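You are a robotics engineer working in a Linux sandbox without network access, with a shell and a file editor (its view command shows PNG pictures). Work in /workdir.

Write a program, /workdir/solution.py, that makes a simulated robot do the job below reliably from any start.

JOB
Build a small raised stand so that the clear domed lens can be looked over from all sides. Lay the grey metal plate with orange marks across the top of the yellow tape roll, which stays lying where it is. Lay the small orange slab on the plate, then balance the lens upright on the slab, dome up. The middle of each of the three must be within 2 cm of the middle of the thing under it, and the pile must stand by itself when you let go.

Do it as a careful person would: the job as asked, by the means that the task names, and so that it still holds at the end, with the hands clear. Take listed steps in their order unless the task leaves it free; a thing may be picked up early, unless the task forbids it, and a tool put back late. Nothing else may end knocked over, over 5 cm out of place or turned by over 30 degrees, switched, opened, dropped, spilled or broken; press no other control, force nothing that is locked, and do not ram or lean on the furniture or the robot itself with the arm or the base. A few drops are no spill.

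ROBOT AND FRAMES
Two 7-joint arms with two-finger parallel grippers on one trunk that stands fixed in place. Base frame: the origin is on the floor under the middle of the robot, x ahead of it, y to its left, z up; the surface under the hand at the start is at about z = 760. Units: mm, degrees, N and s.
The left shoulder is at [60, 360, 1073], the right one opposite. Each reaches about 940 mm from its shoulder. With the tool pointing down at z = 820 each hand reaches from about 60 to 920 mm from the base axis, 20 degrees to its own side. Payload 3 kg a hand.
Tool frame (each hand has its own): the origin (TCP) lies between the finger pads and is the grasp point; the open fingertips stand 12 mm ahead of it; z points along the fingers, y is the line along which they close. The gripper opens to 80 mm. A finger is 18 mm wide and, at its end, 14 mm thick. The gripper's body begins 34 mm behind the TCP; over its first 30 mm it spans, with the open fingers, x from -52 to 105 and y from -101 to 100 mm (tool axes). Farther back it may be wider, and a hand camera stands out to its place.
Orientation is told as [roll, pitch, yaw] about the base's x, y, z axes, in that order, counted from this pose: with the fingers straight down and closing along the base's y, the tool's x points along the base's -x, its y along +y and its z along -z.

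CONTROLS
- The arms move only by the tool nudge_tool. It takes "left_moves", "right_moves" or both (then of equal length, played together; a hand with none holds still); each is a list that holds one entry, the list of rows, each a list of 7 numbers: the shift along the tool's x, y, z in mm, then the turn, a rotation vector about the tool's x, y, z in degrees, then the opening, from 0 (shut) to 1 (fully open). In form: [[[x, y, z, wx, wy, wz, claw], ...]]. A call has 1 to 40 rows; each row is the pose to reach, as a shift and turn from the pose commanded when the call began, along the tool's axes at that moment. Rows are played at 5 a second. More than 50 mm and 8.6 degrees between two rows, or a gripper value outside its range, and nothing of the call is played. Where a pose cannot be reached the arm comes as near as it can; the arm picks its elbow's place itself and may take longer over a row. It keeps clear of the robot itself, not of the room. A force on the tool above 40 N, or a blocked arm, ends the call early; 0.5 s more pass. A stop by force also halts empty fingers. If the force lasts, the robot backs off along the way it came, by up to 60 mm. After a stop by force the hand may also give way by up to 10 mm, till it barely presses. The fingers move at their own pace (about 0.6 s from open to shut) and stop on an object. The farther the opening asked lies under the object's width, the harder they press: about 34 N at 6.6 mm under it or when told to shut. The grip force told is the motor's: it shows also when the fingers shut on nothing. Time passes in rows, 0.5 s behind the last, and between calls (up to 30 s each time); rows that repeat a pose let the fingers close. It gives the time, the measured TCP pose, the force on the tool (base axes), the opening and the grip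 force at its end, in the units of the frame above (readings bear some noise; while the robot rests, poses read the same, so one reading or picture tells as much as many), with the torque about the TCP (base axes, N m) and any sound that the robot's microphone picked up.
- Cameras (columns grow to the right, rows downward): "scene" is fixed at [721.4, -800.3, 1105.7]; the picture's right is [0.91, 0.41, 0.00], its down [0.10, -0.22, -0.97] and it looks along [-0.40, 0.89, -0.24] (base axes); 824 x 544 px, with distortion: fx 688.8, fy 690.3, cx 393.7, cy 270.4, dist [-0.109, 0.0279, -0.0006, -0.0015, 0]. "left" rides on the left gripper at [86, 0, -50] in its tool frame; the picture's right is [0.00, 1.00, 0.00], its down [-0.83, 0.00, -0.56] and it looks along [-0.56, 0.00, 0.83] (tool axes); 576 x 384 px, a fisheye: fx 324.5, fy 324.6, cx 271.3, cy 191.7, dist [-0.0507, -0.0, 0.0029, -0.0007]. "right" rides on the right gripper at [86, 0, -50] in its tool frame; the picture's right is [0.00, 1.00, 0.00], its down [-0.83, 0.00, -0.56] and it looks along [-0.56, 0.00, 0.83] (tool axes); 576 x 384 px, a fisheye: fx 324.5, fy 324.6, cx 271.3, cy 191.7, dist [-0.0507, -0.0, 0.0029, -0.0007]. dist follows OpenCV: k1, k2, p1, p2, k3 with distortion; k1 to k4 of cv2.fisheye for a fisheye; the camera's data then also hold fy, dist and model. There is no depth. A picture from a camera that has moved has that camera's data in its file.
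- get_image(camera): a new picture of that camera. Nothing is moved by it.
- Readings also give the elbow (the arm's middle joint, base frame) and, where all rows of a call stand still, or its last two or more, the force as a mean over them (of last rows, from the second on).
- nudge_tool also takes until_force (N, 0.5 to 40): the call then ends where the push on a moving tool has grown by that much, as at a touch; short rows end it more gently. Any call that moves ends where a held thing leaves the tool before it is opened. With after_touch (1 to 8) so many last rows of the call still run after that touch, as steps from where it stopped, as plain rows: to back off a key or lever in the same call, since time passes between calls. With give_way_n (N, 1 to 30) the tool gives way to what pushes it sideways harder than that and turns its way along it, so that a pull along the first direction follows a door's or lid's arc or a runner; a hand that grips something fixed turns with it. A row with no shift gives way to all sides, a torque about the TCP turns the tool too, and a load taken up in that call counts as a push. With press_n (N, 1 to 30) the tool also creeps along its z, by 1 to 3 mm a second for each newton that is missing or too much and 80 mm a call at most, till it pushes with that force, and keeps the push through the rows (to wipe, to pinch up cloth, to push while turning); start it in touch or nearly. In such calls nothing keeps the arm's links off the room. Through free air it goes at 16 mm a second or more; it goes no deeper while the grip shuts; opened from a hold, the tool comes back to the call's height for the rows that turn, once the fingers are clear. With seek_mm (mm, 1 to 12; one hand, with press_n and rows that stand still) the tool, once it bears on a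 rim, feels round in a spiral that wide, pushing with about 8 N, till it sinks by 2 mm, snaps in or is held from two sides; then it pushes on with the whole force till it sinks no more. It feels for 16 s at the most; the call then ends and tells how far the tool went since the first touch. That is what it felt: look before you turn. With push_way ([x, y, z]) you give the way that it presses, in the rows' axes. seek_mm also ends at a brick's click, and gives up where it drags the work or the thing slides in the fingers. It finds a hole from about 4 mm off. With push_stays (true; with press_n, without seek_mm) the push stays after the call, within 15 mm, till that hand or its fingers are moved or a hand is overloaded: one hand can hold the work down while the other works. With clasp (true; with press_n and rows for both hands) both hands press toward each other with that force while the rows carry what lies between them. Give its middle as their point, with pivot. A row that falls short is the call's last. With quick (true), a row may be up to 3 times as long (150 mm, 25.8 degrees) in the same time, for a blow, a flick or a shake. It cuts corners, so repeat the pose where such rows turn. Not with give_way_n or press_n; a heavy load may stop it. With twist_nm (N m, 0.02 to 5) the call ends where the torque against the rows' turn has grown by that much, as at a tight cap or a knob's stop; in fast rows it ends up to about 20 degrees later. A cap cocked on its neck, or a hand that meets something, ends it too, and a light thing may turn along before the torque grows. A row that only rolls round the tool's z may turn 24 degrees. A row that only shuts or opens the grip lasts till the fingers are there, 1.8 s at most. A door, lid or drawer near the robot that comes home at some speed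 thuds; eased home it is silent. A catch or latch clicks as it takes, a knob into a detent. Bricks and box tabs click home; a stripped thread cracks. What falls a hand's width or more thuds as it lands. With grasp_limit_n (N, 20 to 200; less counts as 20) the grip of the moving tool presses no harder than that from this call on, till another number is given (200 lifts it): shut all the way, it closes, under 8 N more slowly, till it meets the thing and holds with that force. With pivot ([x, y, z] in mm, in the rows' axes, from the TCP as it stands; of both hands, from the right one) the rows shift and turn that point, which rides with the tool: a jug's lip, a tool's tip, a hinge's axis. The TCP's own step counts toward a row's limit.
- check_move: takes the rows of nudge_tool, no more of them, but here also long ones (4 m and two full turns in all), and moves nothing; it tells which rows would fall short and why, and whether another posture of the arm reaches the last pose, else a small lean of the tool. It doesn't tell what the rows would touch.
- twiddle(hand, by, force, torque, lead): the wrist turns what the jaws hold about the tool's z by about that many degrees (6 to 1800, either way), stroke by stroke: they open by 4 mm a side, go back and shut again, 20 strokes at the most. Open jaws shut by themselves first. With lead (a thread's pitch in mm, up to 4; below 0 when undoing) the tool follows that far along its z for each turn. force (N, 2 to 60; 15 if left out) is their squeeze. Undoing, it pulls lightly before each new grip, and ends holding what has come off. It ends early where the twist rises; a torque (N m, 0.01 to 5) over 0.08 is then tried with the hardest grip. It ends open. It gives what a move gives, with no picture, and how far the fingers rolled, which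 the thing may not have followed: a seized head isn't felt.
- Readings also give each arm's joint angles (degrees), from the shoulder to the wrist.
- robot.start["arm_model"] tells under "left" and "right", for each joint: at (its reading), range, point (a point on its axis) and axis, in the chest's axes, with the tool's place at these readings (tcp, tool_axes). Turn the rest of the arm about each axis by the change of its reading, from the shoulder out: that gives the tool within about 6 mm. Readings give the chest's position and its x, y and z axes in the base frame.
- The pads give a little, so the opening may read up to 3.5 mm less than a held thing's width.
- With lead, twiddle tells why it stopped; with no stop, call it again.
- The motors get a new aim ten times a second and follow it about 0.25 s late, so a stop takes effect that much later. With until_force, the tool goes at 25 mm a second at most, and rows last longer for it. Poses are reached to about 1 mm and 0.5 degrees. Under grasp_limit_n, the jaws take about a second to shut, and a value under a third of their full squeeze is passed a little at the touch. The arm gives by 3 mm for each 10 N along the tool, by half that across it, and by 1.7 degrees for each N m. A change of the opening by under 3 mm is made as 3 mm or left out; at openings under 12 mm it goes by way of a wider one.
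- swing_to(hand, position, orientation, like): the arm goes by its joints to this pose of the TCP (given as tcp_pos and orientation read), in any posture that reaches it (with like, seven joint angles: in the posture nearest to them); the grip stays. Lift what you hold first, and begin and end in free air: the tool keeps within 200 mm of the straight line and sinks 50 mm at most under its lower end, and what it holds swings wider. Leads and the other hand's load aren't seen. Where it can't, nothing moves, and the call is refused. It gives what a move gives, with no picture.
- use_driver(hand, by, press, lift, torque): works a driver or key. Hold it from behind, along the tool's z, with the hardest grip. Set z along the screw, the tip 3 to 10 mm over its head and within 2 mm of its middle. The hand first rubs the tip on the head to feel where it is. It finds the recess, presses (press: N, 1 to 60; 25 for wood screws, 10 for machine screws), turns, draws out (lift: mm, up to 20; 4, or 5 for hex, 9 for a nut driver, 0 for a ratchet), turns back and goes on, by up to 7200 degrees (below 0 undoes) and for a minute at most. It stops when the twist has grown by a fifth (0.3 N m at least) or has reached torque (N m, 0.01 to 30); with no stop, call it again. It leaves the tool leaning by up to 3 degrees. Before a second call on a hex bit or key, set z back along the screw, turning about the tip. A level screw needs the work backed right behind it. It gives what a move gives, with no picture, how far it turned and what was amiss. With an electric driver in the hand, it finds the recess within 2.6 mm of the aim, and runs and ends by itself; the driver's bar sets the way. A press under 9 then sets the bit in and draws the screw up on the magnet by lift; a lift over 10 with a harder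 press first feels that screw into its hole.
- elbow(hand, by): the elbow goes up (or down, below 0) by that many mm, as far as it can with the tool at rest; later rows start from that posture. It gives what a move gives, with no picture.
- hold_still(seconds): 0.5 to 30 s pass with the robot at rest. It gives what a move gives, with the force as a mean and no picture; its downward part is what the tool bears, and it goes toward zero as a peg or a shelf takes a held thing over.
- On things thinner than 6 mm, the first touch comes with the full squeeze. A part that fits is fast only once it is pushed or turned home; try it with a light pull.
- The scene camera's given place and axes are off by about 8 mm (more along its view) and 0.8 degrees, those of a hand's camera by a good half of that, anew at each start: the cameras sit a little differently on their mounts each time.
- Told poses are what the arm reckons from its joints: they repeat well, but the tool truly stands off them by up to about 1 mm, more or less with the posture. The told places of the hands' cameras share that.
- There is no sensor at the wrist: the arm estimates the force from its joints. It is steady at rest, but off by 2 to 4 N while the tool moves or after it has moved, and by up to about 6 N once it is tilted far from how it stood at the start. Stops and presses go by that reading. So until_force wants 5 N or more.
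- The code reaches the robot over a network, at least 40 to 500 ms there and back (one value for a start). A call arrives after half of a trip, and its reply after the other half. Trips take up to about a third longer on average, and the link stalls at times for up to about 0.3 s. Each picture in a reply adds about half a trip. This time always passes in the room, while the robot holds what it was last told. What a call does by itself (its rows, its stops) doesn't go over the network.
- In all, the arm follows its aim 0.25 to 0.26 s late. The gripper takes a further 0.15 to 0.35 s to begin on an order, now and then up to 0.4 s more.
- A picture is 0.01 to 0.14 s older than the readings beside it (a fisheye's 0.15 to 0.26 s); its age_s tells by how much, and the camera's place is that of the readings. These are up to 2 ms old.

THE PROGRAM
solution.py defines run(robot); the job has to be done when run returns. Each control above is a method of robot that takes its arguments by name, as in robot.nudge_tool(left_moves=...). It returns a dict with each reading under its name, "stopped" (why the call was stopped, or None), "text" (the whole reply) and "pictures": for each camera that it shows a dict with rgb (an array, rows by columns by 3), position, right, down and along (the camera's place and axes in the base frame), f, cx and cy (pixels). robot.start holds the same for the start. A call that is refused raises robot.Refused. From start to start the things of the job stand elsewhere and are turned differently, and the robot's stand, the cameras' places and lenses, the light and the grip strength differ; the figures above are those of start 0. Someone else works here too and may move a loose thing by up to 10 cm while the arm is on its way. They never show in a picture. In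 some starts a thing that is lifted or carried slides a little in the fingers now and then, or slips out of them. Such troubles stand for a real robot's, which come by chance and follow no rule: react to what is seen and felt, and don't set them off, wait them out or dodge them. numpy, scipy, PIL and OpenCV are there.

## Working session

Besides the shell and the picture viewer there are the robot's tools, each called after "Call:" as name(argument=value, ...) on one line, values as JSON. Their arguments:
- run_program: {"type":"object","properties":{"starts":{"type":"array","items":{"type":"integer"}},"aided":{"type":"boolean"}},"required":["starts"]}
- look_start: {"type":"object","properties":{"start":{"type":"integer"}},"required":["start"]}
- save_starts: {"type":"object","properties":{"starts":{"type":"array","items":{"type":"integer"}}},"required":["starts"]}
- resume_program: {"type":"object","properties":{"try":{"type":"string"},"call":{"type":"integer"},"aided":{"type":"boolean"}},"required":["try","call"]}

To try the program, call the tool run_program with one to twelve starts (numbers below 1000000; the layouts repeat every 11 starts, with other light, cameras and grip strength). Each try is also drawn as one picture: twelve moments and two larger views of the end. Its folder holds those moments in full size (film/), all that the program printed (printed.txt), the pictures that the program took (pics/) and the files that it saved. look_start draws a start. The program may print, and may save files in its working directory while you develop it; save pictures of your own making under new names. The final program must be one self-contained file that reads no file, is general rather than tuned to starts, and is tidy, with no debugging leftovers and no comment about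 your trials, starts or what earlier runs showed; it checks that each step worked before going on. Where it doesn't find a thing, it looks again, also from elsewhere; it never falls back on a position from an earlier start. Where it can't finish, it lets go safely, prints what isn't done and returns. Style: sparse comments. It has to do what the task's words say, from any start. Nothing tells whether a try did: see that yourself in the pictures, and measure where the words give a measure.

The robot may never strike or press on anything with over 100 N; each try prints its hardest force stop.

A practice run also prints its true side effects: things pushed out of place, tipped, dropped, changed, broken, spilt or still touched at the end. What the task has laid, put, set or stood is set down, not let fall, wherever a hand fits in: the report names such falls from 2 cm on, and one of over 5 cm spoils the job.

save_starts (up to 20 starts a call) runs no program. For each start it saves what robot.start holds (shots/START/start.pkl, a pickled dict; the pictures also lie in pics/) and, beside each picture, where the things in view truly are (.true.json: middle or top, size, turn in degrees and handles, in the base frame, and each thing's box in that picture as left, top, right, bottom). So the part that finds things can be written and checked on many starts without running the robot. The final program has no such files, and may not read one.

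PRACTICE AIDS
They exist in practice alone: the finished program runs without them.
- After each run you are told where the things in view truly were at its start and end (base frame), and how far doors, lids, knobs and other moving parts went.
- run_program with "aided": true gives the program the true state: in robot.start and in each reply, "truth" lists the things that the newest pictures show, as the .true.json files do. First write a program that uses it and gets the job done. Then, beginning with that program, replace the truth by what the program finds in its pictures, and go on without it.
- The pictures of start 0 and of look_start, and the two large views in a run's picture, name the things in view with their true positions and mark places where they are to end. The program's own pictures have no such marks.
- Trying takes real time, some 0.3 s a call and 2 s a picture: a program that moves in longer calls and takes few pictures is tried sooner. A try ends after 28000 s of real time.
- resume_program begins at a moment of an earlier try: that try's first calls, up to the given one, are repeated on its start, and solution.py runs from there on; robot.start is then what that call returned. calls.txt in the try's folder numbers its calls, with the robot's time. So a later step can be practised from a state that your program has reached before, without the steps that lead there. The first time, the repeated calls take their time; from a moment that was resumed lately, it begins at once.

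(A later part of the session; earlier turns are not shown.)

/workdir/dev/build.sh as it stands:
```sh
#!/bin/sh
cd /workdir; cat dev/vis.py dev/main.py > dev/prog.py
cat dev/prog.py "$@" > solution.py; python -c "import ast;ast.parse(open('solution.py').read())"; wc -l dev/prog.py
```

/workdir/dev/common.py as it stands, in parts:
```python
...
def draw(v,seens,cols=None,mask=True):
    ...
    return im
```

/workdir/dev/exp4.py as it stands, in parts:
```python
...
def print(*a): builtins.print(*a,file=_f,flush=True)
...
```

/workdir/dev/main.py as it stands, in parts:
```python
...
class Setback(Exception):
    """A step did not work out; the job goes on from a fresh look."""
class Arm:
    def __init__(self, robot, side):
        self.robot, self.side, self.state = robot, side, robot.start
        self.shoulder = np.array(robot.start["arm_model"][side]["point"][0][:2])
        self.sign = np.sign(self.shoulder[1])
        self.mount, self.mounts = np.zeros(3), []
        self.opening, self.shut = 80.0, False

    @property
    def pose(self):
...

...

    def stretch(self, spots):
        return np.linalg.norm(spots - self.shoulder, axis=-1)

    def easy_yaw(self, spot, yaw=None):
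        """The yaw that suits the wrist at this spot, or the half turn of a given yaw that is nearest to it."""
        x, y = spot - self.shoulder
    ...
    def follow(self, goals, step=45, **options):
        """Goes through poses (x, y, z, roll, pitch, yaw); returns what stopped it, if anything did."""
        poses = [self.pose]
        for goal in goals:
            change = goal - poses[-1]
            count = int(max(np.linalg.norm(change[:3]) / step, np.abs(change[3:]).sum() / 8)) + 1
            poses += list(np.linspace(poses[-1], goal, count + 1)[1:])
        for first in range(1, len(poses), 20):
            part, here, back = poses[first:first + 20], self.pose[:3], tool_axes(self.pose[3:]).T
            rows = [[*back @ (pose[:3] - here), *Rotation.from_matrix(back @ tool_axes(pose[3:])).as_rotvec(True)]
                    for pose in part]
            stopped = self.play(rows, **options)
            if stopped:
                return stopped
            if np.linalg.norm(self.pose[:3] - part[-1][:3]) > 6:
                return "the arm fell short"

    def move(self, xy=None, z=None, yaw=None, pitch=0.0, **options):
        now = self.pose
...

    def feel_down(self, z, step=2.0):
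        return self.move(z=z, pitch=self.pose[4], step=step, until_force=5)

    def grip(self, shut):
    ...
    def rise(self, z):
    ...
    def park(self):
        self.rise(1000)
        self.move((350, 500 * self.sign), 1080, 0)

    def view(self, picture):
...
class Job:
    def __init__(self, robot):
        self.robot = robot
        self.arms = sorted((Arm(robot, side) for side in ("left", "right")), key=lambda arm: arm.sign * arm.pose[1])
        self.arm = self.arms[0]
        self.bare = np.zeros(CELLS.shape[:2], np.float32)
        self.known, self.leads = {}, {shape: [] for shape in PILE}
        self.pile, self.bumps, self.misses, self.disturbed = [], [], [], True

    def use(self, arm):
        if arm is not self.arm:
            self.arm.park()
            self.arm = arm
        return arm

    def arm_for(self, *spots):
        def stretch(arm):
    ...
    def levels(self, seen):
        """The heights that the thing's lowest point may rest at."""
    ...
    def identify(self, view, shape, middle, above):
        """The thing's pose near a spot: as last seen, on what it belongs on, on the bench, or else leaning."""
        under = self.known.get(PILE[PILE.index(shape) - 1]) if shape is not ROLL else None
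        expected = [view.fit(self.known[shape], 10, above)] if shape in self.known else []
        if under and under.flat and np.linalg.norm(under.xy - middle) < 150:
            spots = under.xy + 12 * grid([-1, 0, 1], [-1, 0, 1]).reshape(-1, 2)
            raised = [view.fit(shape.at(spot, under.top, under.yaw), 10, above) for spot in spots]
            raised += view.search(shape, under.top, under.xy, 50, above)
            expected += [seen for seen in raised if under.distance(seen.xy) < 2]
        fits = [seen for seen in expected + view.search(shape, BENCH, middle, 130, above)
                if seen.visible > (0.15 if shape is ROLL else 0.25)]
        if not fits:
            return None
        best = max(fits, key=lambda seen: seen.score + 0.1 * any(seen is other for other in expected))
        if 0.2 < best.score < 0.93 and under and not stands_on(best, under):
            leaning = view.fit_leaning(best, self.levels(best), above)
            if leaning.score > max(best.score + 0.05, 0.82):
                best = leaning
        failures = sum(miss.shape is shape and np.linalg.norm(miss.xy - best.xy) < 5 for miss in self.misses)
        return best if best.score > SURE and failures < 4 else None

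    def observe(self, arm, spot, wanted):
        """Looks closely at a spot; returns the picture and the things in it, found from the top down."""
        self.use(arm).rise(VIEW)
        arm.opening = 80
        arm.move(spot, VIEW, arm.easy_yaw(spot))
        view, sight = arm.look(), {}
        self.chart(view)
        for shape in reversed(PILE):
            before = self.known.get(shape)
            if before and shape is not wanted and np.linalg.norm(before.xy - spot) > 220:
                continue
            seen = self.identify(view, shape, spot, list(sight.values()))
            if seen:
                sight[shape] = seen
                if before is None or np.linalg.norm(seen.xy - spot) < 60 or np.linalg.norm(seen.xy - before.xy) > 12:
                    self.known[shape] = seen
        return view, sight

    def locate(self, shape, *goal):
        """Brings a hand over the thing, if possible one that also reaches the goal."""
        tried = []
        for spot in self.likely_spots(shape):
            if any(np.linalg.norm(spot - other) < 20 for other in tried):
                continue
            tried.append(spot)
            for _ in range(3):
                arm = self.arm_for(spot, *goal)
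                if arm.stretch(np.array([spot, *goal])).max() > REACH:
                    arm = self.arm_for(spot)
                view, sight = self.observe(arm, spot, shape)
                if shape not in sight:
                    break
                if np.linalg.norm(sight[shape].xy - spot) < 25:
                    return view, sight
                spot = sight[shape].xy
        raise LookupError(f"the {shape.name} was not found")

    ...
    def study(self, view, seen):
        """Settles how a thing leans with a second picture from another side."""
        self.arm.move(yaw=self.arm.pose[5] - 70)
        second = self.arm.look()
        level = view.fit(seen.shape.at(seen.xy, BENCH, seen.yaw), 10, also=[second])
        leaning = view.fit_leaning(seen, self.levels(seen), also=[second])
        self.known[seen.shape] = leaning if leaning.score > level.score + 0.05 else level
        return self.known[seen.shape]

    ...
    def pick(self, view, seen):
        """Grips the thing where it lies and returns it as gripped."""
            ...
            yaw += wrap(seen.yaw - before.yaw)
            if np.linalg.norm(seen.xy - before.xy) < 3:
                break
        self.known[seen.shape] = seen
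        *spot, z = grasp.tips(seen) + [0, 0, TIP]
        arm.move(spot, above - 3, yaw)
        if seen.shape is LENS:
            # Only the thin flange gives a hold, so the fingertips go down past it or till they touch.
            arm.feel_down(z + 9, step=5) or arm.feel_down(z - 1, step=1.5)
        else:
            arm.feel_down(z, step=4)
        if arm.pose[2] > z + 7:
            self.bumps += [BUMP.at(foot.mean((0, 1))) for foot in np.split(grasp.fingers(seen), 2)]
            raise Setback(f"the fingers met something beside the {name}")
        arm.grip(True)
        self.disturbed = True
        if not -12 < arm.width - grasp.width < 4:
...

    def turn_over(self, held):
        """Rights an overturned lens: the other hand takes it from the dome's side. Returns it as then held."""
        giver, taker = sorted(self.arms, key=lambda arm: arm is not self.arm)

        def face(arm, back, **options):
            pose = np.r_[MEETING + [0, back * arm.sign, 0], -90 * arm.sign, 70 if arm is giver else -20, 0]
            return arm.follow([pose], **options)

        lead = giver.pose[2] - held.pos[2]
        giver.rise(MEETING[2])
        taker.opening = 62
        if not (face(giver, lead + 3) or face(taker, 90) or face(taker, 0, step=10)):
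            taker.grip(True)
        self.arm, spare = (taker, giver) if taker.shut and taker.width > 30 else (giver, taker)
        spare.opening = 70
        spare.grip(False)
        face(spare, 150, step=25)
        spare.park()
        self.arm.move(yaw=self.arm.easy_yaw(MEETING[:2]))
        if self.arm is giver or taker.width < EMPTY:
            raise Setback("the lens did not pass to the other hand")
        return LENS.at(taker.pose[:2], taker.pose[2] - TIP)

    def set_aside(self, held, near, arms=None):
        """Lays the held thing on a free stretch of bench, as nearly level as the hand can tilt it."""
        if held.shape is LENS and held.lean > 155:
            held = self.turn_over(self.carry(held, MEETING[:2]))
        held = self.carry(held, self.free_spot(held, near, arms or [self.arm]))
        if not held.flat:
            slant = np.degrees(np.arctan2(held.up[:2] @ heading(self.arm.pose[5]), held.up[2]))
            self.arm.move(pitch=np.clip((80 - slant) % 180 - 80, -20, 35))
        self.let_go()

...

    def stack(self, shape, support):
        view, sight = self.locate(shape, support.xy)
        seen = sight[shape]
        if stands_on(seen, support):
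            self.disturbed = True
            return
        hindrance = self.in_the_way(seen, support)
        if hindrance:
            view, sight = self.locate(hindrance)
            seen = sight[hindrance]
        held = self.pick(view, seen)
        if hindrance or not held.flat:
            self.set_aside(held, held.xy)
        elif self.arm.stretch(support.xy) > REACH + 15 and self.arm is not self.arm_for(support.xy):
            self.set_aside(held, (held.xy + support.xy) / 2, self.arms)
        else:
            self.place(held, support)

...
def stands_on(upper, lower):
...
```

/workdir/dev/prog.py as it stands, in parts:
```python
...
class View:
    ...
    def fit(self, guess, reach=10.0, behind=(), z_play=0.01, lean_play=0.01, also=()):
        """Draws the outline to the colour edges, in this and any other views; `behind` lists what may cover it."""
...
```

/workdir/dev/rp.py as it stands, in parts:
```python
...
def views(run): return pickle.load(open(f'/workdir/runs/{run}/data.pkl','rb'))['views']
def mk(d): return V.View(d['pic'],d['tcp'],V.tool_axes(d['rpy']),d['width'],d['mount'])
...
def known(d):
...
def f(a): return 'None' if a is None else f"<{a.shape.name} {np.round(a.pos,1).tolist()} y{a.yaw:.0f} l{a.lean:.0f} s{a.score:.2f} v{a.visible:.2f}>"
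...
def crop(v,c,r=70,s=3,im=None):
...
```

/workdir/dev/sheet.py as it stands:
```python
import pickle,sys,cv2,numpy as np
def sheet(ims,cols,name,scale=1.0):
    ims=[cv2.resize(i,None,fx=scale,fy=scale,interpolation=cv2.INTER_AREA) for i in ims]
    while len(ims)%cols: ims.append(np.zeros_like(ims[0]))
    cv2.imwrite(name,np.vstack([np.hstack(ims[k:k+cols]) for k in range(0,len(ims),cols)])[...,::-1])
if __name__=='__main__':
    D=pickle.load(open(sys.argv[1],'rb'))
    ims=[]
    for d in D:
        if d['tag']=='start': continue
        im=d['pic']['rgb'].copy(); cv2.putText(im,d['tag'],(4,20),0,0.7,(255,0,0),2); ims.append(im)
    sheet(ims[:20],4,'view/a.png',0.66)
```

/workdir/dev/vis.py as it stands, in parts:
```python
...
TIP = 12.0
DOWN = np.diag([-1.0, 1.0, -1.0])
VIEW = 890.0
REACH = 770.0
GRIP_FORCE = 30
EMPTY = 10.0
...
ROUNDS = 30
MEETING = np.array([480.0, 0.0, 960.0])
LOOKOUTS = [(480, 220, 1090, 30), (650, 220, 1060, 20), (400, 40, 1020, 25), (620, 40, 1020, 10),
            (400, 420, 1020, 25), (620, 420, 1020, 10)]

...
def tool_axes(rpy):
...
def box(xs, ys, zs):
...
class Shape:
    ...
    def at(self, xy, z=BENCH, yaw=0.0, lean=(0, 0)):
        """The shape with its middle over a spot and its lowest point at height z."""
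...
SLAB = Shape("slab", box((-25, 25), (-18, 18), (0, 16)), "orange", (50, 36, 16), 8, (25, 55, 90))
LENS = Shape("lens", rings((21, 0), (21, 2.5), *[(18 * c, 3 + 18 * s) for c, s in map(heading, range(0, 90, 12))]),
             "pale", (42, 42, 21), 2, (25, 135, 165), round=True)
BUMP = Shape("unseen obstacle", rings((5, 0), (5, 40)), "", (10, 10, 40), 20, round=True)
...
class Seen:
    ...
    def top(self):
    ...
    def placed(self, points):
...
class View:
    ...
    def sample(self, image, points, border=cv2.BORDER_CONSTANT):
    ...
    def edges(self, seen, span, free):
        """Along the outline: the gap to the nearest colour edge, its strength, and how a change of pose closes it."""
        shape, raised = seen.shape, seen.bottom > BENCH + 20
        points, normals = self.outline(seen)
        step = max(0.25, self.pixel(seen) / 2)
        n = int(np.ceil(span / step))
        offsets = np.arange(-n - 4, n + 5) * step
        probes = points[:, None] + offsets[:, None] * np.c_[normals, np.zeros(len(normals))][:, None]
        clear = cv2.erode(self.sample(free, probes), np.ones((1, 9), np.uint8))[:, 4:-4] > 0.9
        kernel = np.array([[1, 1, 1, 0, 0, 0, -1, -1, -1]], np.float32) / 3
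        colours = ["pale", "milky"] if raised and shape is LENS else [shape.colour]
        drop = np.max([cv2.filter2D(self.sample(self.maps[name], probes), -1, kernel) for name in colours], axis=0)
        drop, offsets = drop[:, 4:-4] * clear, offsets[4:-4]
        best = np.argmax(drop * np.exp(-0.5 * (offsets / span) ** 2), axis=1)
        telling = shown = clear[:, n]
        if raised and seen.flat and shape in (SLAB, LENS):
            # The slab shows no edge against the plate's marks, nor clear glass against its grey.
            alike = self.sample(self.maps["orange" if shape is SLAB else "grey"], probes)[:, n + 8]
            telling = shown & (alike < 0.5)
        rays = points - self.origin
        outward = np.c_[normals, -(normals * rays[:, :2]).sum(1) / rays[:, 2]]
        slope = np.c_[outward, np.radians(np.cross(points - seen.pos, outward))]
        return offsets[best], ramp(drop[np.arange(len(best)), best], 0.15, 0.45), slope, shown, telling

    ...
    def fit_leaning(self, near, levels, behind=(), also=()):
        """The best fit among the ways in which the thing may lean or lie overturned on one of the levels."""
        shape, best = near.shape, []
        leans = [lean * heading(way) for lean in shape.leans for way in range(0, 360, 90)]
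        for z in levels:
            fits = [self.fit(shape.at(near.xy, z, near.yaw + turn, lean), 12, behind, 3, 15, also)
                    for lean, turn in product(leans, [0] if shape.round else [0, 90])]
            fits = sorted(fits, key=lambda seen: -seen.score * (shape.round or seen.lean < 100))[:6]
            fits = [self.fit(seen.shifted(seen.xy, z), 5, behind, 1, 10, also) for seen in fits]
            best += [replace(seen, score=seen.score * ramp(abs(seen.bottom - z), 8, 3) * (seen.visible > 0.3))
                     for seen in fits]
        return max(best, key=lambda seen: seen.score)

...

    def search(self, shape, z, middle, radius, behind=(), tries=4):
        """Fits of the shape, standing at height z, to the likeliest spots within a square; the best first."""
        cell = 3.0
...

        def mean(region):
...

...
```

View /workdir/view/a.png

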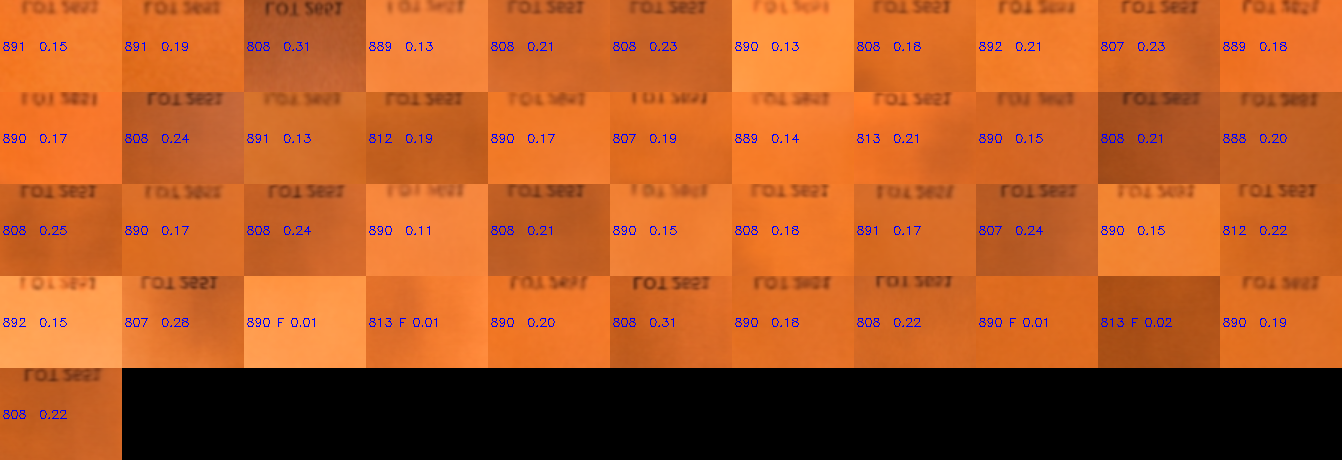

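```bash
cd /workdir/dev && cp vis.py vis_v2.py && cp main.py main_v2.py && python - <<'E'
import re
v=open('vis.py').read(); m=open('main.py').read()
def rep(s,a,b):
    assert s.count(a)==1,(s.count(a),a); return s.replace(a,b)
v=rep(v,'''MEETING = np.array([480.0, 0.0, 960.0])
''','''MEETING = np.array([480.0, 0.0, 960.0])
SIDEWAYS = [-35, 23, 49, 140, 94, 70, -88]
''')
v=rep(v,'''    def search(self, shape, z,''','''    def lettering(self, slab):
        """The contrast of the dark lettering on the slab's top, if it shows any."""
        spots = slab.placed(box(np.arange(-20, 20, 0.5), np.arange(-15, 15, 0.5), [16])).reshape(80, 60, 3)
        face = np.log(self.sample(self.value, spots) + 10)
        return np.percentile(cv2.morphologyEx(face, cv2.MORPH_BLACKHAT, np.ones((9, 9), np.uint8)), 98.5)

    def search(self, shape, z,''')
m=rep(m,'''        self.opening, self.shut = 80.0, False
''','''        self.opening, self.shut, self.cramped = 80.0, False, False
''')
m=rep(m,'''                return "the arm fell short"

''','''                self.cramped = True
                return "the arm fell short"

    def swing(self, pose, posture=None):
        """Goes to a pose in free air by the joints, in the given posture or else in the arm's own."""
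        like = list(posture or self.robot.start[f"{self.side}_joint angles"])
        try:
            self.state = self.robot.swing_to(hand=self.side, position=pose[:3].tolist(),
                                             orientation=pose[3:].tolist(), like=like)
        except self.robot.Refused:
            return self.follow([pose])
        self.cramped = False
        return self.state["stopped"]

''')
m=rep(m,'''    def feel_down(self, z, step=2.0):''','''    def feel_down(self, z, step=1.5):''')
m=rep(m,'''        self.move((350, 500 * self.sign), 1080, 0)
''','''        if self.cramped:
            self.swing(np.array([350, 500 * self.sign, 1080, 0, 0, 0]))
        else:
            self.move((350, 500 * self.sign), 1080, 0)
''')
m=rep(m,'''        if arm is not self.arm:
            self.arm.park()
            self.arm = arm
        return arm
''','''        if arm is not self.arm or arm.cramped:
            self.arm.park()
        self.arm = arm
        return arm
''')
m=rep(m,'''    def stretch(self, spots):
        return np.linalg.norm(spots - self.shoulder, axis=-1)
''','''    def stretch(self, spots):
        """How far out the spots lie; those too near the shoulder for the elbow count as far."""
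        distance = np.linalg.norm(spots - self.shoulder, axis=-1)
        return np.maximum(distance, 10 * (300 - distance))
''')
m=rep(m,'''self.misses, self.disturbed = [], [], [], True
''','''self.misses, self.disturbed = [], [], [], True
        self.lettering = 0.0
''')
m=rep(m,'''            seen = self.identify(view, shape, spot, list(sight.values()))
''','''            seen = self.identify(view, shape, spot, list(sight.values()))
            if before and not seen and any(stands_on(other, before) for other in sight.values()):
                seen = before
''')
m=rep(m,'''arm.feel_down(z - 1, step=1.5)''','''arm.feel_down(z - 1, step=1)''')
a=m.index('    def turn_over(self, held):'); b=m.index('    def set_aside(')
m=m[:a]+'''    def turn_over(self, held):
        """Rights an overturned thing: the other hand takes it from the far side. Returns it as then held."""
        giver, taker = sorted(self.arms, key=lambda arm: arm is not self.arm)
        shape, depth = held.shape, 3 if held.shape is LENS else 15
        base = tool_axes(giver.pose[3:]).T @ (held.pos - giver.pose[:3])

        def facing(arm, back):
            rpy = [-90 * arm.sign, 70 if arm is giver else -20, 0]
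            return np.r_[MEETING + [0, back * arm.sign, 0] - tool_axes(rpy) @ base * (arm is giver), rpy]

        giver.rise(MEETING[2])
        taker.opening = shape.size[0] + 20
        if not (giver.follow([facing(giver, depth)]) or taker.swing(facing(taker, 240), SIDEWAYS)
                or taker.follow([facing(taker, 90)]) or taker.follow([facing(taker, 0)], step=10)):
            taker.grip(True)
        self.arm, spare = (taker, giver) if taker.shut and taker.width > 30 else (giver, taker)
        spare.opening = 70
        spare.grip(False)
        spare.follow([facing(spare, 150)], step=25)
        spare.cramped = True
        spare.park()
        self.arm.swing(np.r_[MEETING, 0, 0, self.arm.easy_yaw(MEETING[:2])])
        if self.arm is giver or taker.width < EMPTY:
            raise Setback(f"the {shape.name} did not pass to the other hand")
        return shape.at(taker.pose[:2], taker.pose[2] - max(depth, TIP), taker.pose[5] + 90)

'''+m[b:]
m=rep(m,'''        if held.shape is LENS and held.lean > 155:''','''        if held.lean > 155:''')
m=rep(m,'''        held = self.pick(view, seen)
        if hindrance''','''        held = self.pick(view, seen)
        if seen.shape is SLAB and seen.flat and held.flat and self.face_down(view, seen):
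            held = SLAB.at(held.xy, held.bottom, held.yaw, (180, 0))
        if hindrance''')
m=rep(m,'''    def stack(self, shape, support):''','''    def face_down(self, view, slab):
        """Whether the lettering that the slab showed before is gone from its top."""
        contrast = view.lettering(slab)
        self.lettering = max(self.lettering, contrast)
        return contrast < min(0.05, self.lettering / 3)

    def stack(self, shape, support):''')
open('vis.py','w').write(v); open('main.py','w').write(m)
E
cd /workdir && dev/build.sh && cd dev && cat > t3.py <<'E'
from rp import *
ims=[]
for run,k in (('018_start52',43),('018_start54',21)):
    d=views(run)[k]; v=mk(d)
    for n,o in d['truth'].items(): print(run,k,n,o['centre'],o['yaw'],o['tilt'],o['foot_top_z'])
    c=d['truth']['tape roll']['centre']
    ims.append(crop(v,c,110,2))
    for name in ('pale','milky'):
        m=v.maps[name]; ims.append(crop(v,c,110,2,cv2.cvtColor(np.clip((m-m.min())/(m.max()-m.min())*255,0,255).astype(np.uint8),cv2.COLOR_GRAY2RGB)))
sheet(ims,3,'/workdir/view/a.png')
E
python t3.py
```

```text
942 dev/prog.py
018_start52 43 solder fixture [447.0, 12.0, 780.0] 177.0 0 [774.0, 786.0]
018_start52 43 tape roll [448.0, 12.0, 767.0] -75.0 0 [760.0, 774.0]
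018_start52 43 cured test slab [447.0, 12.0, 794.0] -3.0 180 [786.0, 802.0]
018_start52 43 spot lens [440.0, -33.0, 783.0] 61.0 56 [755.0, 810.0]
018_start54 21 solder fixture [575.0, -29.0, 780.0] 177.0 0 [774.0, 786.0]
018_start54 21 tape roll [578.0, -29.0, 767.0] -79.0 0 [760.0, 774.0]
018_start54 21 cured test slab [553.0, 25.0, 775.0] 3.0 26 [760.0, 790.0]
018_start54 21 spot lens [362.0, 34.0, 770.0] 177.0 0 [760.0, 781.0]
```

View /workdir/view/a.png

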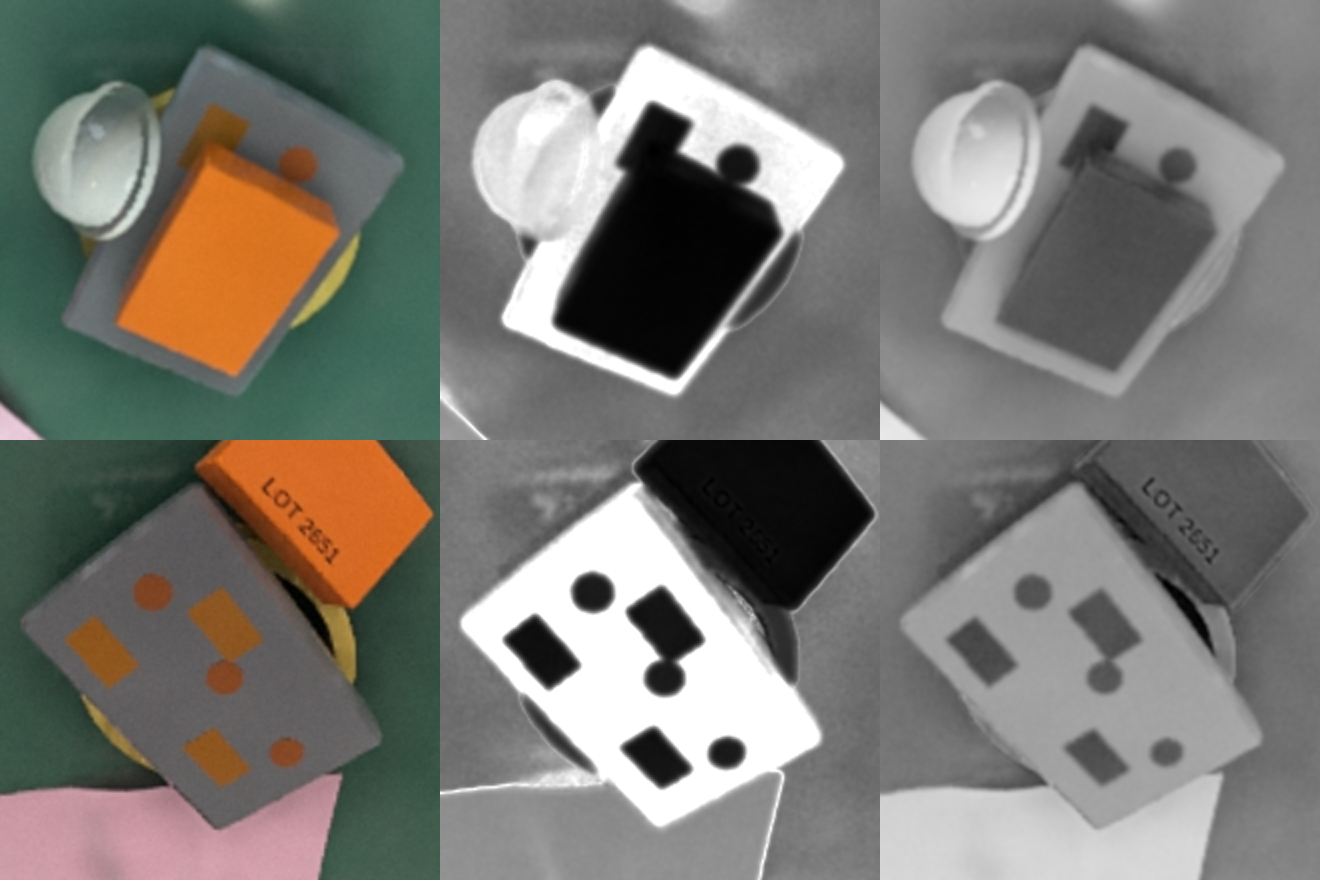

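```bash
cd /workdir/dev && python - <<'E'
v=open('vis.py').read(); m=open('main.py').read()
def rep(s,a,b):
    assert s.count(a)==1,(s.count(a),a); return s.replace(a,b)
v=rep(v,'''if raised and shape is LENS else''','''if shape is LENS and (raised or not seen.flat) else''')
v=rep(v,'''(25, 135, 165), round''','''(25, 60, 135, 165), round''')
m=rep(m,'10 * (300 - distance)','12 * (300 - distance)')
open('vis.py','w').write(v); open('main.py','w').write(m)
E
cd /workdir && dev/build.sh && cd dev && cat > t4.py <<'E'
from rp import *
import time
d=views('018_start52')[43]; v=mk(d); job=V.Job.__new__(V.Job); job.known=known(d)
print([f(s) for s in job.known.values()])
spot=np.array(d['tcp'][:2])
print([f(s) for s in v.search(V.LENS,V.BENCH,spot,130)])
t=time.time(); s=job.identify(v,V.LENS,spot,[]); print(f(s),time.time()-t)
n=V.LENS.at(np.array([440.,-33]))
print(job.levels(n))
for z in (760,767,774,786):
    s=v.fit_leaning(n,[z]); print(z,f(s),s.bottom,s.up)
E
python t4.py
```

```text
942 dev/prog.py
['<tape roll [449.5, 11.1, 760.0] y0 l0 s0.00 v0.00>', '<plate [448.4, 11.8, 774.0] y-4 l0 s0.00 v0.00>', '<slab [447.7, 11.9, 786.0] y-4 l0 s0.00 v0.00>', '<lens [426.6, -28.5, 760.0] y-13 l0 s0.00 v0.00>']
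['<lens [447.1, -26.3, 760.0] y-0 l0 s0.64 v1.00>', '<lens [426.3, 32.6, 760.0] y-0 l0 s0.00 v1.00>', '<lens [372.8, -21.5, 760.0] y-0 l0 s0.00 v0.53>', '<lens [524.8, 32.7, 760.0] y0 l0 s0.00 v1.00>']Traceback (most recent call last):
  File "/workdir/dev/t4.py", line 7, in <module>
    t=time.time(); s=job.identify(v,V.LENS,spot,[]); print(f(s),time.time()-t)
                     ~~~~~~~~~~~~^^^^^^^^^^^^^^^^^^
  File "/workdir/dev/prog.py", line 632, in identify
    failures = sum(miss.shape is shape and np.linalg.norm(miss.xy - best.xy) < 5 for miss in self.misses)
                                                                                             ^^^^^^^^^^^
AttributeError: 'Job' object has no attribute 'misses'
```

```bash
cd /workdir/dev && sed -i 's/job.known=known(d)/job.known=known(d); job.misses=[]/' t4.py tall.py && python t4.py
```

```text
['<tape roll [449.5, 11.1, 760.0] y0 l0 s0.00 v0.00>', '<plate [448.4, 11.8, 774.0] y-4 l0 s0.00 v0.00>', '<slab [447.7, 11.9, 786.0] y-4 l0 s0.00 v0.00>', '<lens [426.6, -28.5, 760.0] y-13 l0 s0.00 v0.00>']
['<lens [447.1, -26.3, 760.0] y-0 l0 s0.64 v1.00>', '<lens [426.3, 32.6, 760.0] y-0 l0 s0.00 v1.00>', '<lens [372.8, -21.5, 760.0] y-0 l0 s0.00 v0.53>', '<lens [524.8, 32.7, 760.0] y0 l0 s0.00 v1.00>']
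<lens [442.5, -25.0, 769.4] y-10 l27 s0.87 v1.00> 1.0370163917541504
[760.0, np.float64(774.001610337691), np.float64(786.0015095506061)]
760 <lens [442.7, -25.0, 769.1] y-2 l27 s0.86 v1.00> 759.7166489918196 [-0.42737277  0.13880468  0.89335647]
767 <lens [440.5, -25.2, 775.2] y-4 l25 s0.87 v1.00> 766.4535570635132 [-0.08897417 -0.40941579  0.90799907]
774 <lens [435.9, -23.7, 784.9] y1 l39 s0.81 v1.00> 771.650380460479 [ 0.09224155 -0.62454182  0.77552499]
786 <lens [427.3, -21.0, 801.3] y7 l62 s0.72 v1.00> 782.8997266000574 [ 0.32233565 -0.81920888  0.474338  ]
```

```bash
cd /workdir/dev && cat > t5.py <<'E'
from rp import *
d=views('018_start52')[43]; v=mk(d)
g=V.LENS.at(np.array([440.,-26]),760,0,(56,0)); print(f(g),g.up)
s=v.fit(g,5,(),1,10); print(f(s),s.up,s.bottom)
s2=v.fit_leaning(g,[760]); print(f(s2),s2.up)
im=draw(v,[s,s2],[(255,0,0),(0,0,255)],False)
sheet([crop(v,g.pos,60,6,im)],1,'/workdir/view/a.png')
E
python t5.py
```

```text
<lens [440.0, -24.3, 777.4] y0 l56 s0.00 v0.00> [ 0.         -0.82903757  0.5591929 ]
<lens [439.1, -24.4, 777.5] y-1 l54 s0.98 v1.00> [-0.02952139 -0.81016769  0.58545436] 760.459895987383
<lens [442.6, -25.0, 768.9] y-2 l26 s0.85 v1.00> [-0.43158665  0.06383824  0.89980978]
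```

View /workdir/view/a.png

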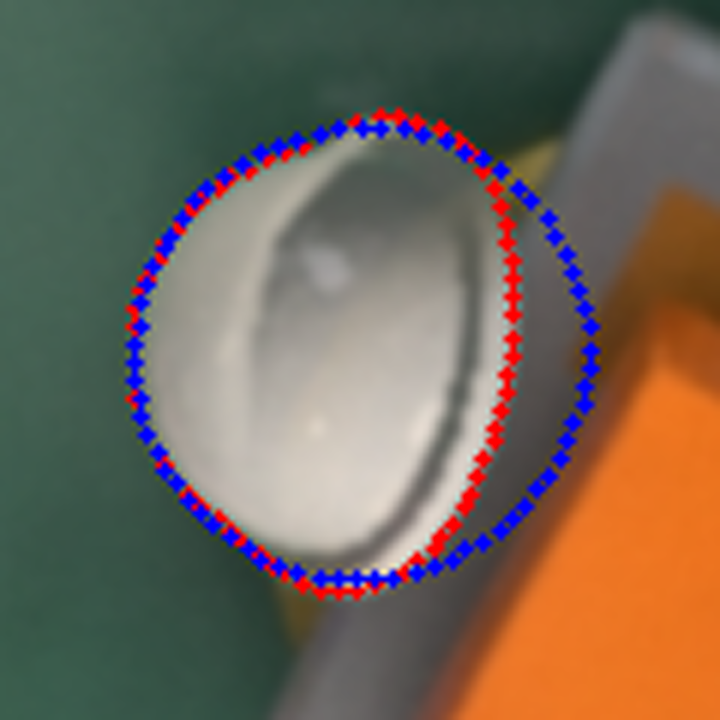

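```bash
cd /workdir/dev && python tall.py '011_*' '01[3-7]_*' '018_*' > /tmp/a.txt; python - <<'E'
v=open('vis.py').read()
def rep(s,a,b):
    assert s.count(a)==1,(s.count(a),a); return s.replace(a,b)
v=rep(v,'''            fits = [self.fit(shape.at(near.xy, z, near.yaw + turn, lean), 12, behind, 3, 15, also)
                    for lean, turn in product(leans, [0] if shape.round else [0, 90])]
''','''            fits = [self.fit(shape.at(near.xy, z, near.yaw + turn, lean), reach, behind, 3, 15, also)
                    for lean, (turn, reach) in product(leans, [(0, 12), (45, 6) if shape.round else (90, 12)])]
''')
open('vis.py','w').write(v)
E
cd /workdir && dev/build.sh && cd dev && python t4.py | tail -6; python tall.py '011_*' '01[3-7]_*' '018_*' > /tmp/b.txt; wc -l /tmp/a.txt /tmp/b.txt; diff /tmp/a.txt /tmp/b.txt | head -40
```

```text
942 dev/prog.py
<lens [442.7, -25.0, 769.0] y40 l26 s0.86 v1.00> 1.5757839679718018
[760.0, np.float64(774.001610337691), np.float64(786.0015095506061)]
760 <lens [438.1, -24.5, 779.8] y21 l123 s0.94 v1.00> 760.1494153196988 [ 0.41290338 -0.72624127 -0.54962207]
767 <lens [435.3, -23.5, 786.2] y16 l118 s0.94 v1.00> 766.5667986754675 [ 0.39262283 -0.78794285 -0.47433468]
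774 <lens [432.1, -22.2, 791.7] y34 l55 s0.81 v1.00> 774.6661835880427 [ 0.25938569 -0.77292958  0.57905003]
786 <lens [427.3, -21.0, 801.3] y7 l62 s0.72 v1.00> 782.8997266000574 [ 0.32233565 -0.81920888  0.474338  ]
  76 /tmp/a.txt
  83 /tmp/b.txt
 159 total
1,3c1,2
< 011_start35 8 slow 3.1
< 011_start35 12 slow 2.7
< 011_start35 16 slow 2.8
---
> 011_start35 8 slow 3.7
> 011_start35 12 slow 2.8
6,11c5,12
< 011_start36 9 slow 3.7
< 011_start36 18 lens e[-7, 0, 9] l30/164 s1.00 v0.35 at 98
< 011_start36 18 slow 2.8
< 011_start36 19 slow 3.3
< 011_start43 9 slow 3.6
< 011_start43 12 slow 2.5
---
> 011_start35 19 slow 2.8
> 011_start36 9 slow 3.9
> 011_start36 18 lens e[3, 6, 2] l137/164 s1.00 v0.35 at 98
> 011_start36 18 slow 3.7
> 011_start43 8 slow 5.3
> 011_start43 9 slow 5.5
> 011_start43 18 slow 3.1
> 011_start43 19 slow 3.3
16,31c17,36
< 014_start35 6 slow 3.1
< 014_start35 8 slow 2.8
< 014_start35 10 slow 3.5
< 014_start35 11 slow 3.9
< 014_start35 12 slow 2.8
< 014_start35 14 slow 2.9
< 014_start35 15 slow 2.9
< 014_start35 19 slow 3.2
< 014_start35 22 slow 2.8
< 014_start35 23 slow 3.3
< 014_start35 24 slow 3.0
< 014_start35 26 slow 2.6
< 015_start35 6 slow 3.1
< 015_start35 7 slow 3.4
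< 016_start35 6 slow 2.6
< 016_start35 8 slow 3.0
```

```bash
cd /workdir/dev && grep -v slow /tmp/a.txt > /tmp/a2.txt; grep -v slow /tmp/b.txt > /tmp/b2.txt; echo BEFORE; cat /tmp/a2.txt; echo AFTER; cat /tmp/b2.txt; grep -n "def fit_leaning" -A14 vis.py
```

```text
BEFORE
011_start35 19 lens e[-6, -4, 19] l0/134 s0.94 v1.00 at 1
011_start36 18 lens e[-7, 0, 9] l30/164 s1.00 v0.35 at 98
013_start35 6 MISS slab t0 at 1
013_start35 6 MISS plate t0 at 3
013_start35 6 MISS tape roll t0 at 5
016_start35 11 slab e[-3, 9, 0] l0/0 s0.73 v0.88 at 185
017_start36 8 plate e[2, -2, -14] l0/0 s0.84 v0.49 at 99
018_start50 5 lens e[-2, -2, 3] l8/0 s0.89 v1.00 at 175
018_start50 8 lens e[-3, -4, 5] l15/0 s0.88 v1.00 at 181
018_start50 25 lens e[-4, 0, 5] l108/134 s0.91 v1.00 at 4
018_start50 28 lens e[-3, -5, 5] l119/164 s0.84 v1.00 at 183
018_start50 32 lens e[-7, -4, 1] l164/0 s0.94 v0.56 at 102
018_start50 117 lens e[-3, 0, 3] l4/0 s1.00 v1.00 at 5
018_start51 18 MISS tape roll t1 at 40
018_start51 37 lens e[-1, 3, 1] l135/134 s0.74 v1.00 at 14
018_start51 39 lens e[0, 4, 10] l97/164 s0.92 v1.00 at 202
018_start51 47 MISS tape roll t1 at 54
018_start51 48 MISS tape roll t1 at 53
018_start52 7 plate e[-5, 5, 27] l34/11 s1.00 v0.58 at 68
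018_start52 18 MISS slab t90 at 55
018_start52 19 MISS tape roll t0 at 35
018_start52 20 MISS tape roll t0 at 35
018_start52 43 lens e[-2, 10, -4] l27/56 s0.87 v1.00 at 46
018_start52 43 MISS tape roll t0 at 2
018_start54 5 lens e[-118, -96, 14] l58/0 s0.94 v0.38 at 168
018_start54 21 MISS tape roll t0 at 1
AFTER
011_start35 19 lens e[-6, -4, 19] l0/134 s0.94 v1.00 at 1
011_start36 18 lens e[3, 6, 2] l137/164 s1.00 v0.35 at 98
013_start35 6 MISS slab t0 at 1
013_start35 6 MISS plate t0 at 3
013_start35 6 MISS tape roll t0 at 5
014_start35 6 lens e[-3, -1, 0] l146/134 s0.99 v1.00 at 83
014_start35 23 lens e[-4, -4, -1] l162/134 s1.00 v1.00 at 6
016_start35 11 slab e[-3, 9, 0] l0/0 s0.73 v0.88 at 185
017_start36 8 plate e[2, -2, -14] l0/0 s0.84 v0.49 at 99
018_start50 5 lens e[-2, -2, 3] l8/0 s0.89 v1.00 at 175
018_start50 8 lens e[-3, -4, 5] l15/0 s0.88 v1.00 at 181
018_start50 25 lens e[-4, 0, 5] l108/134 s0.91 v1.00 at 4
018_start50 28 lens e[-3, -5, 5] l119/164 s0.84 v1.00 at 183
018_start50 32 lens e[-7, -4, 1] l164/0 s0.94 v0.56 at 102
018_start50 117 lens e[-3, 0, 3] l4/0 s1.00 v1.00 at 5
018_start51 18 MISS tape roll t1 at 40
018_start51 37 lens e[-1, 3, 1] l135/134 s0.74 v1.00 at 14
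018_start51 47 MISS tape roll t1 at 54
018_start51 48 MISS tape roll t1 at 53
018_start52 7 plate e[-5, 5, 27] l34/11 s1.00 v0.58 at 68
018_start52 18 MISS slab t90 at 55
018_start52 19 MISS tape roll t0 at 35
018_start52 20 MISS tape roll t0 at 35
018_start52 43 lens e[-1, 10, -5] l26/56 s0.86 v1.00 at 46
018_start52 43 MISS tape roll t0 at 2
018_start54 5 lens e[-113, -95, 13] l62/0 s0.94 v0.39 at 168
018_start54 21 MISS tape roll t0 at 1
291:    def fit_leaning(self, near, levels, behind=(), also=()):
292-        """The best fit among the ways in which the thing may lean or lie overturned on one of the levels."""
293-        shape, best = near.shape, []
294-        leans = [lean * heading(way) for lean in shape.leans for way in range(0, 360, 90)]
295-        for z in levels:
296-            fits = [self.fit(shape.at(near.xy, z, near.yaw + turn, lean), reach, behind, 3, 15, also)
297-                    for lean, (turn, reach) in product(leans, [(0, 12), (45, 6) if shape.round else (90, 12)])]
298-            fits = sorted(fits, key=lambda seen: -seen.score * (shape.round or seen.lean < 100))[:6]
299-            fits = [self.fit(seen.shifted(seen.xy, z), 5, behind, 1, 10, also) for seen in fits]
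300-            best += [replace(seen, score=seen.score * ramp(abs(seen.bottom - z), 8, 3) * (seen.visible > 0.3))
301-                     for seen in fits]
302-        return max(best, key=lambda seen: seen.score)
303-
304-    def look_of(self, seen, behind=()):
305-        """From 0 to 1: whether the colours inside the outline are the thing's own."""
```

```bash
cd /workdir/dev && python - <<'E'
v=open('vis.py').read(); m=open('main.py').read()
def rep(s,a,b):
    assert s.count(a)==1,(s.count(a),a); return s.replace(a,b)
v=rep(v,'(seen.visible > 0.3))','(seen.visible > 0.5))')
m=rep(m,'''        if 0.2 < best.score < 0.93 and under and not stands_on(best, under):
''','''        doubtful = 0.2 < best.score < 0.93 and np.linalg.norm(best.xy - middle) < 120
        if doubtful and under and not stands_on(best, under):
''')
m=rep(m,'''    def observe(self, arm, spot, wanted):''','''    def observe(self, arm, spot, wanted, turn):''')
m=rep(m,'''        arm.move(spot, VIEW, arm.easy_yaw(spot))''','''        arm.move(spot, VIEW, arm.easy_yaw(spot) + turn)''')
m=rep(m,'''            tried.append(spot)
            for _ in range(3):
''','''            tried.append(spot)
            turn = 0
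            for _ in range(4):
''')
m=rep(m,'''                view, sight = self.observe(arm, spot, shape)
                if shape not in sight:
                    break
                if np.linalg.norm(sight[shape].xy - spot) < 25:
                    return view, sight
                spot = sight[shape].xy
''','''                view, sight = self.observe(arm, spot, shape, turn)
                if shape in sight and np.linalg.norm(sight[shape].xy - spot) < 25:
                    return view, sight
                if shape in sight:
                    spot = sight[shape].xy
                elif turn == 0 and len(tried) == 1:
                    turn = -SIDE_LOOK
                else:
                    break
''')
m=rep(m,'''        self.arm.move(yaw=self.arm.pose[5] - 70)
''','''        yaw = self.arm.pose[5]
        self.arm.move(yaw=yaw + SIDE_LOOK * np.sign(self.arm.easy_yaw(seen.xy) - SIDE_LOOK / 2 - yaw))
''')
v=rep(v,'''VIEW = 890.0
''','''VIEW = 890.0
SIDE_LOOK = 70
''')
open('vis.py','w').write(v); open('main.py','w').write(m)
E
cd /workdir && dev/build.sh dev/hook.py
```

```text
949 dev/prog.py
```

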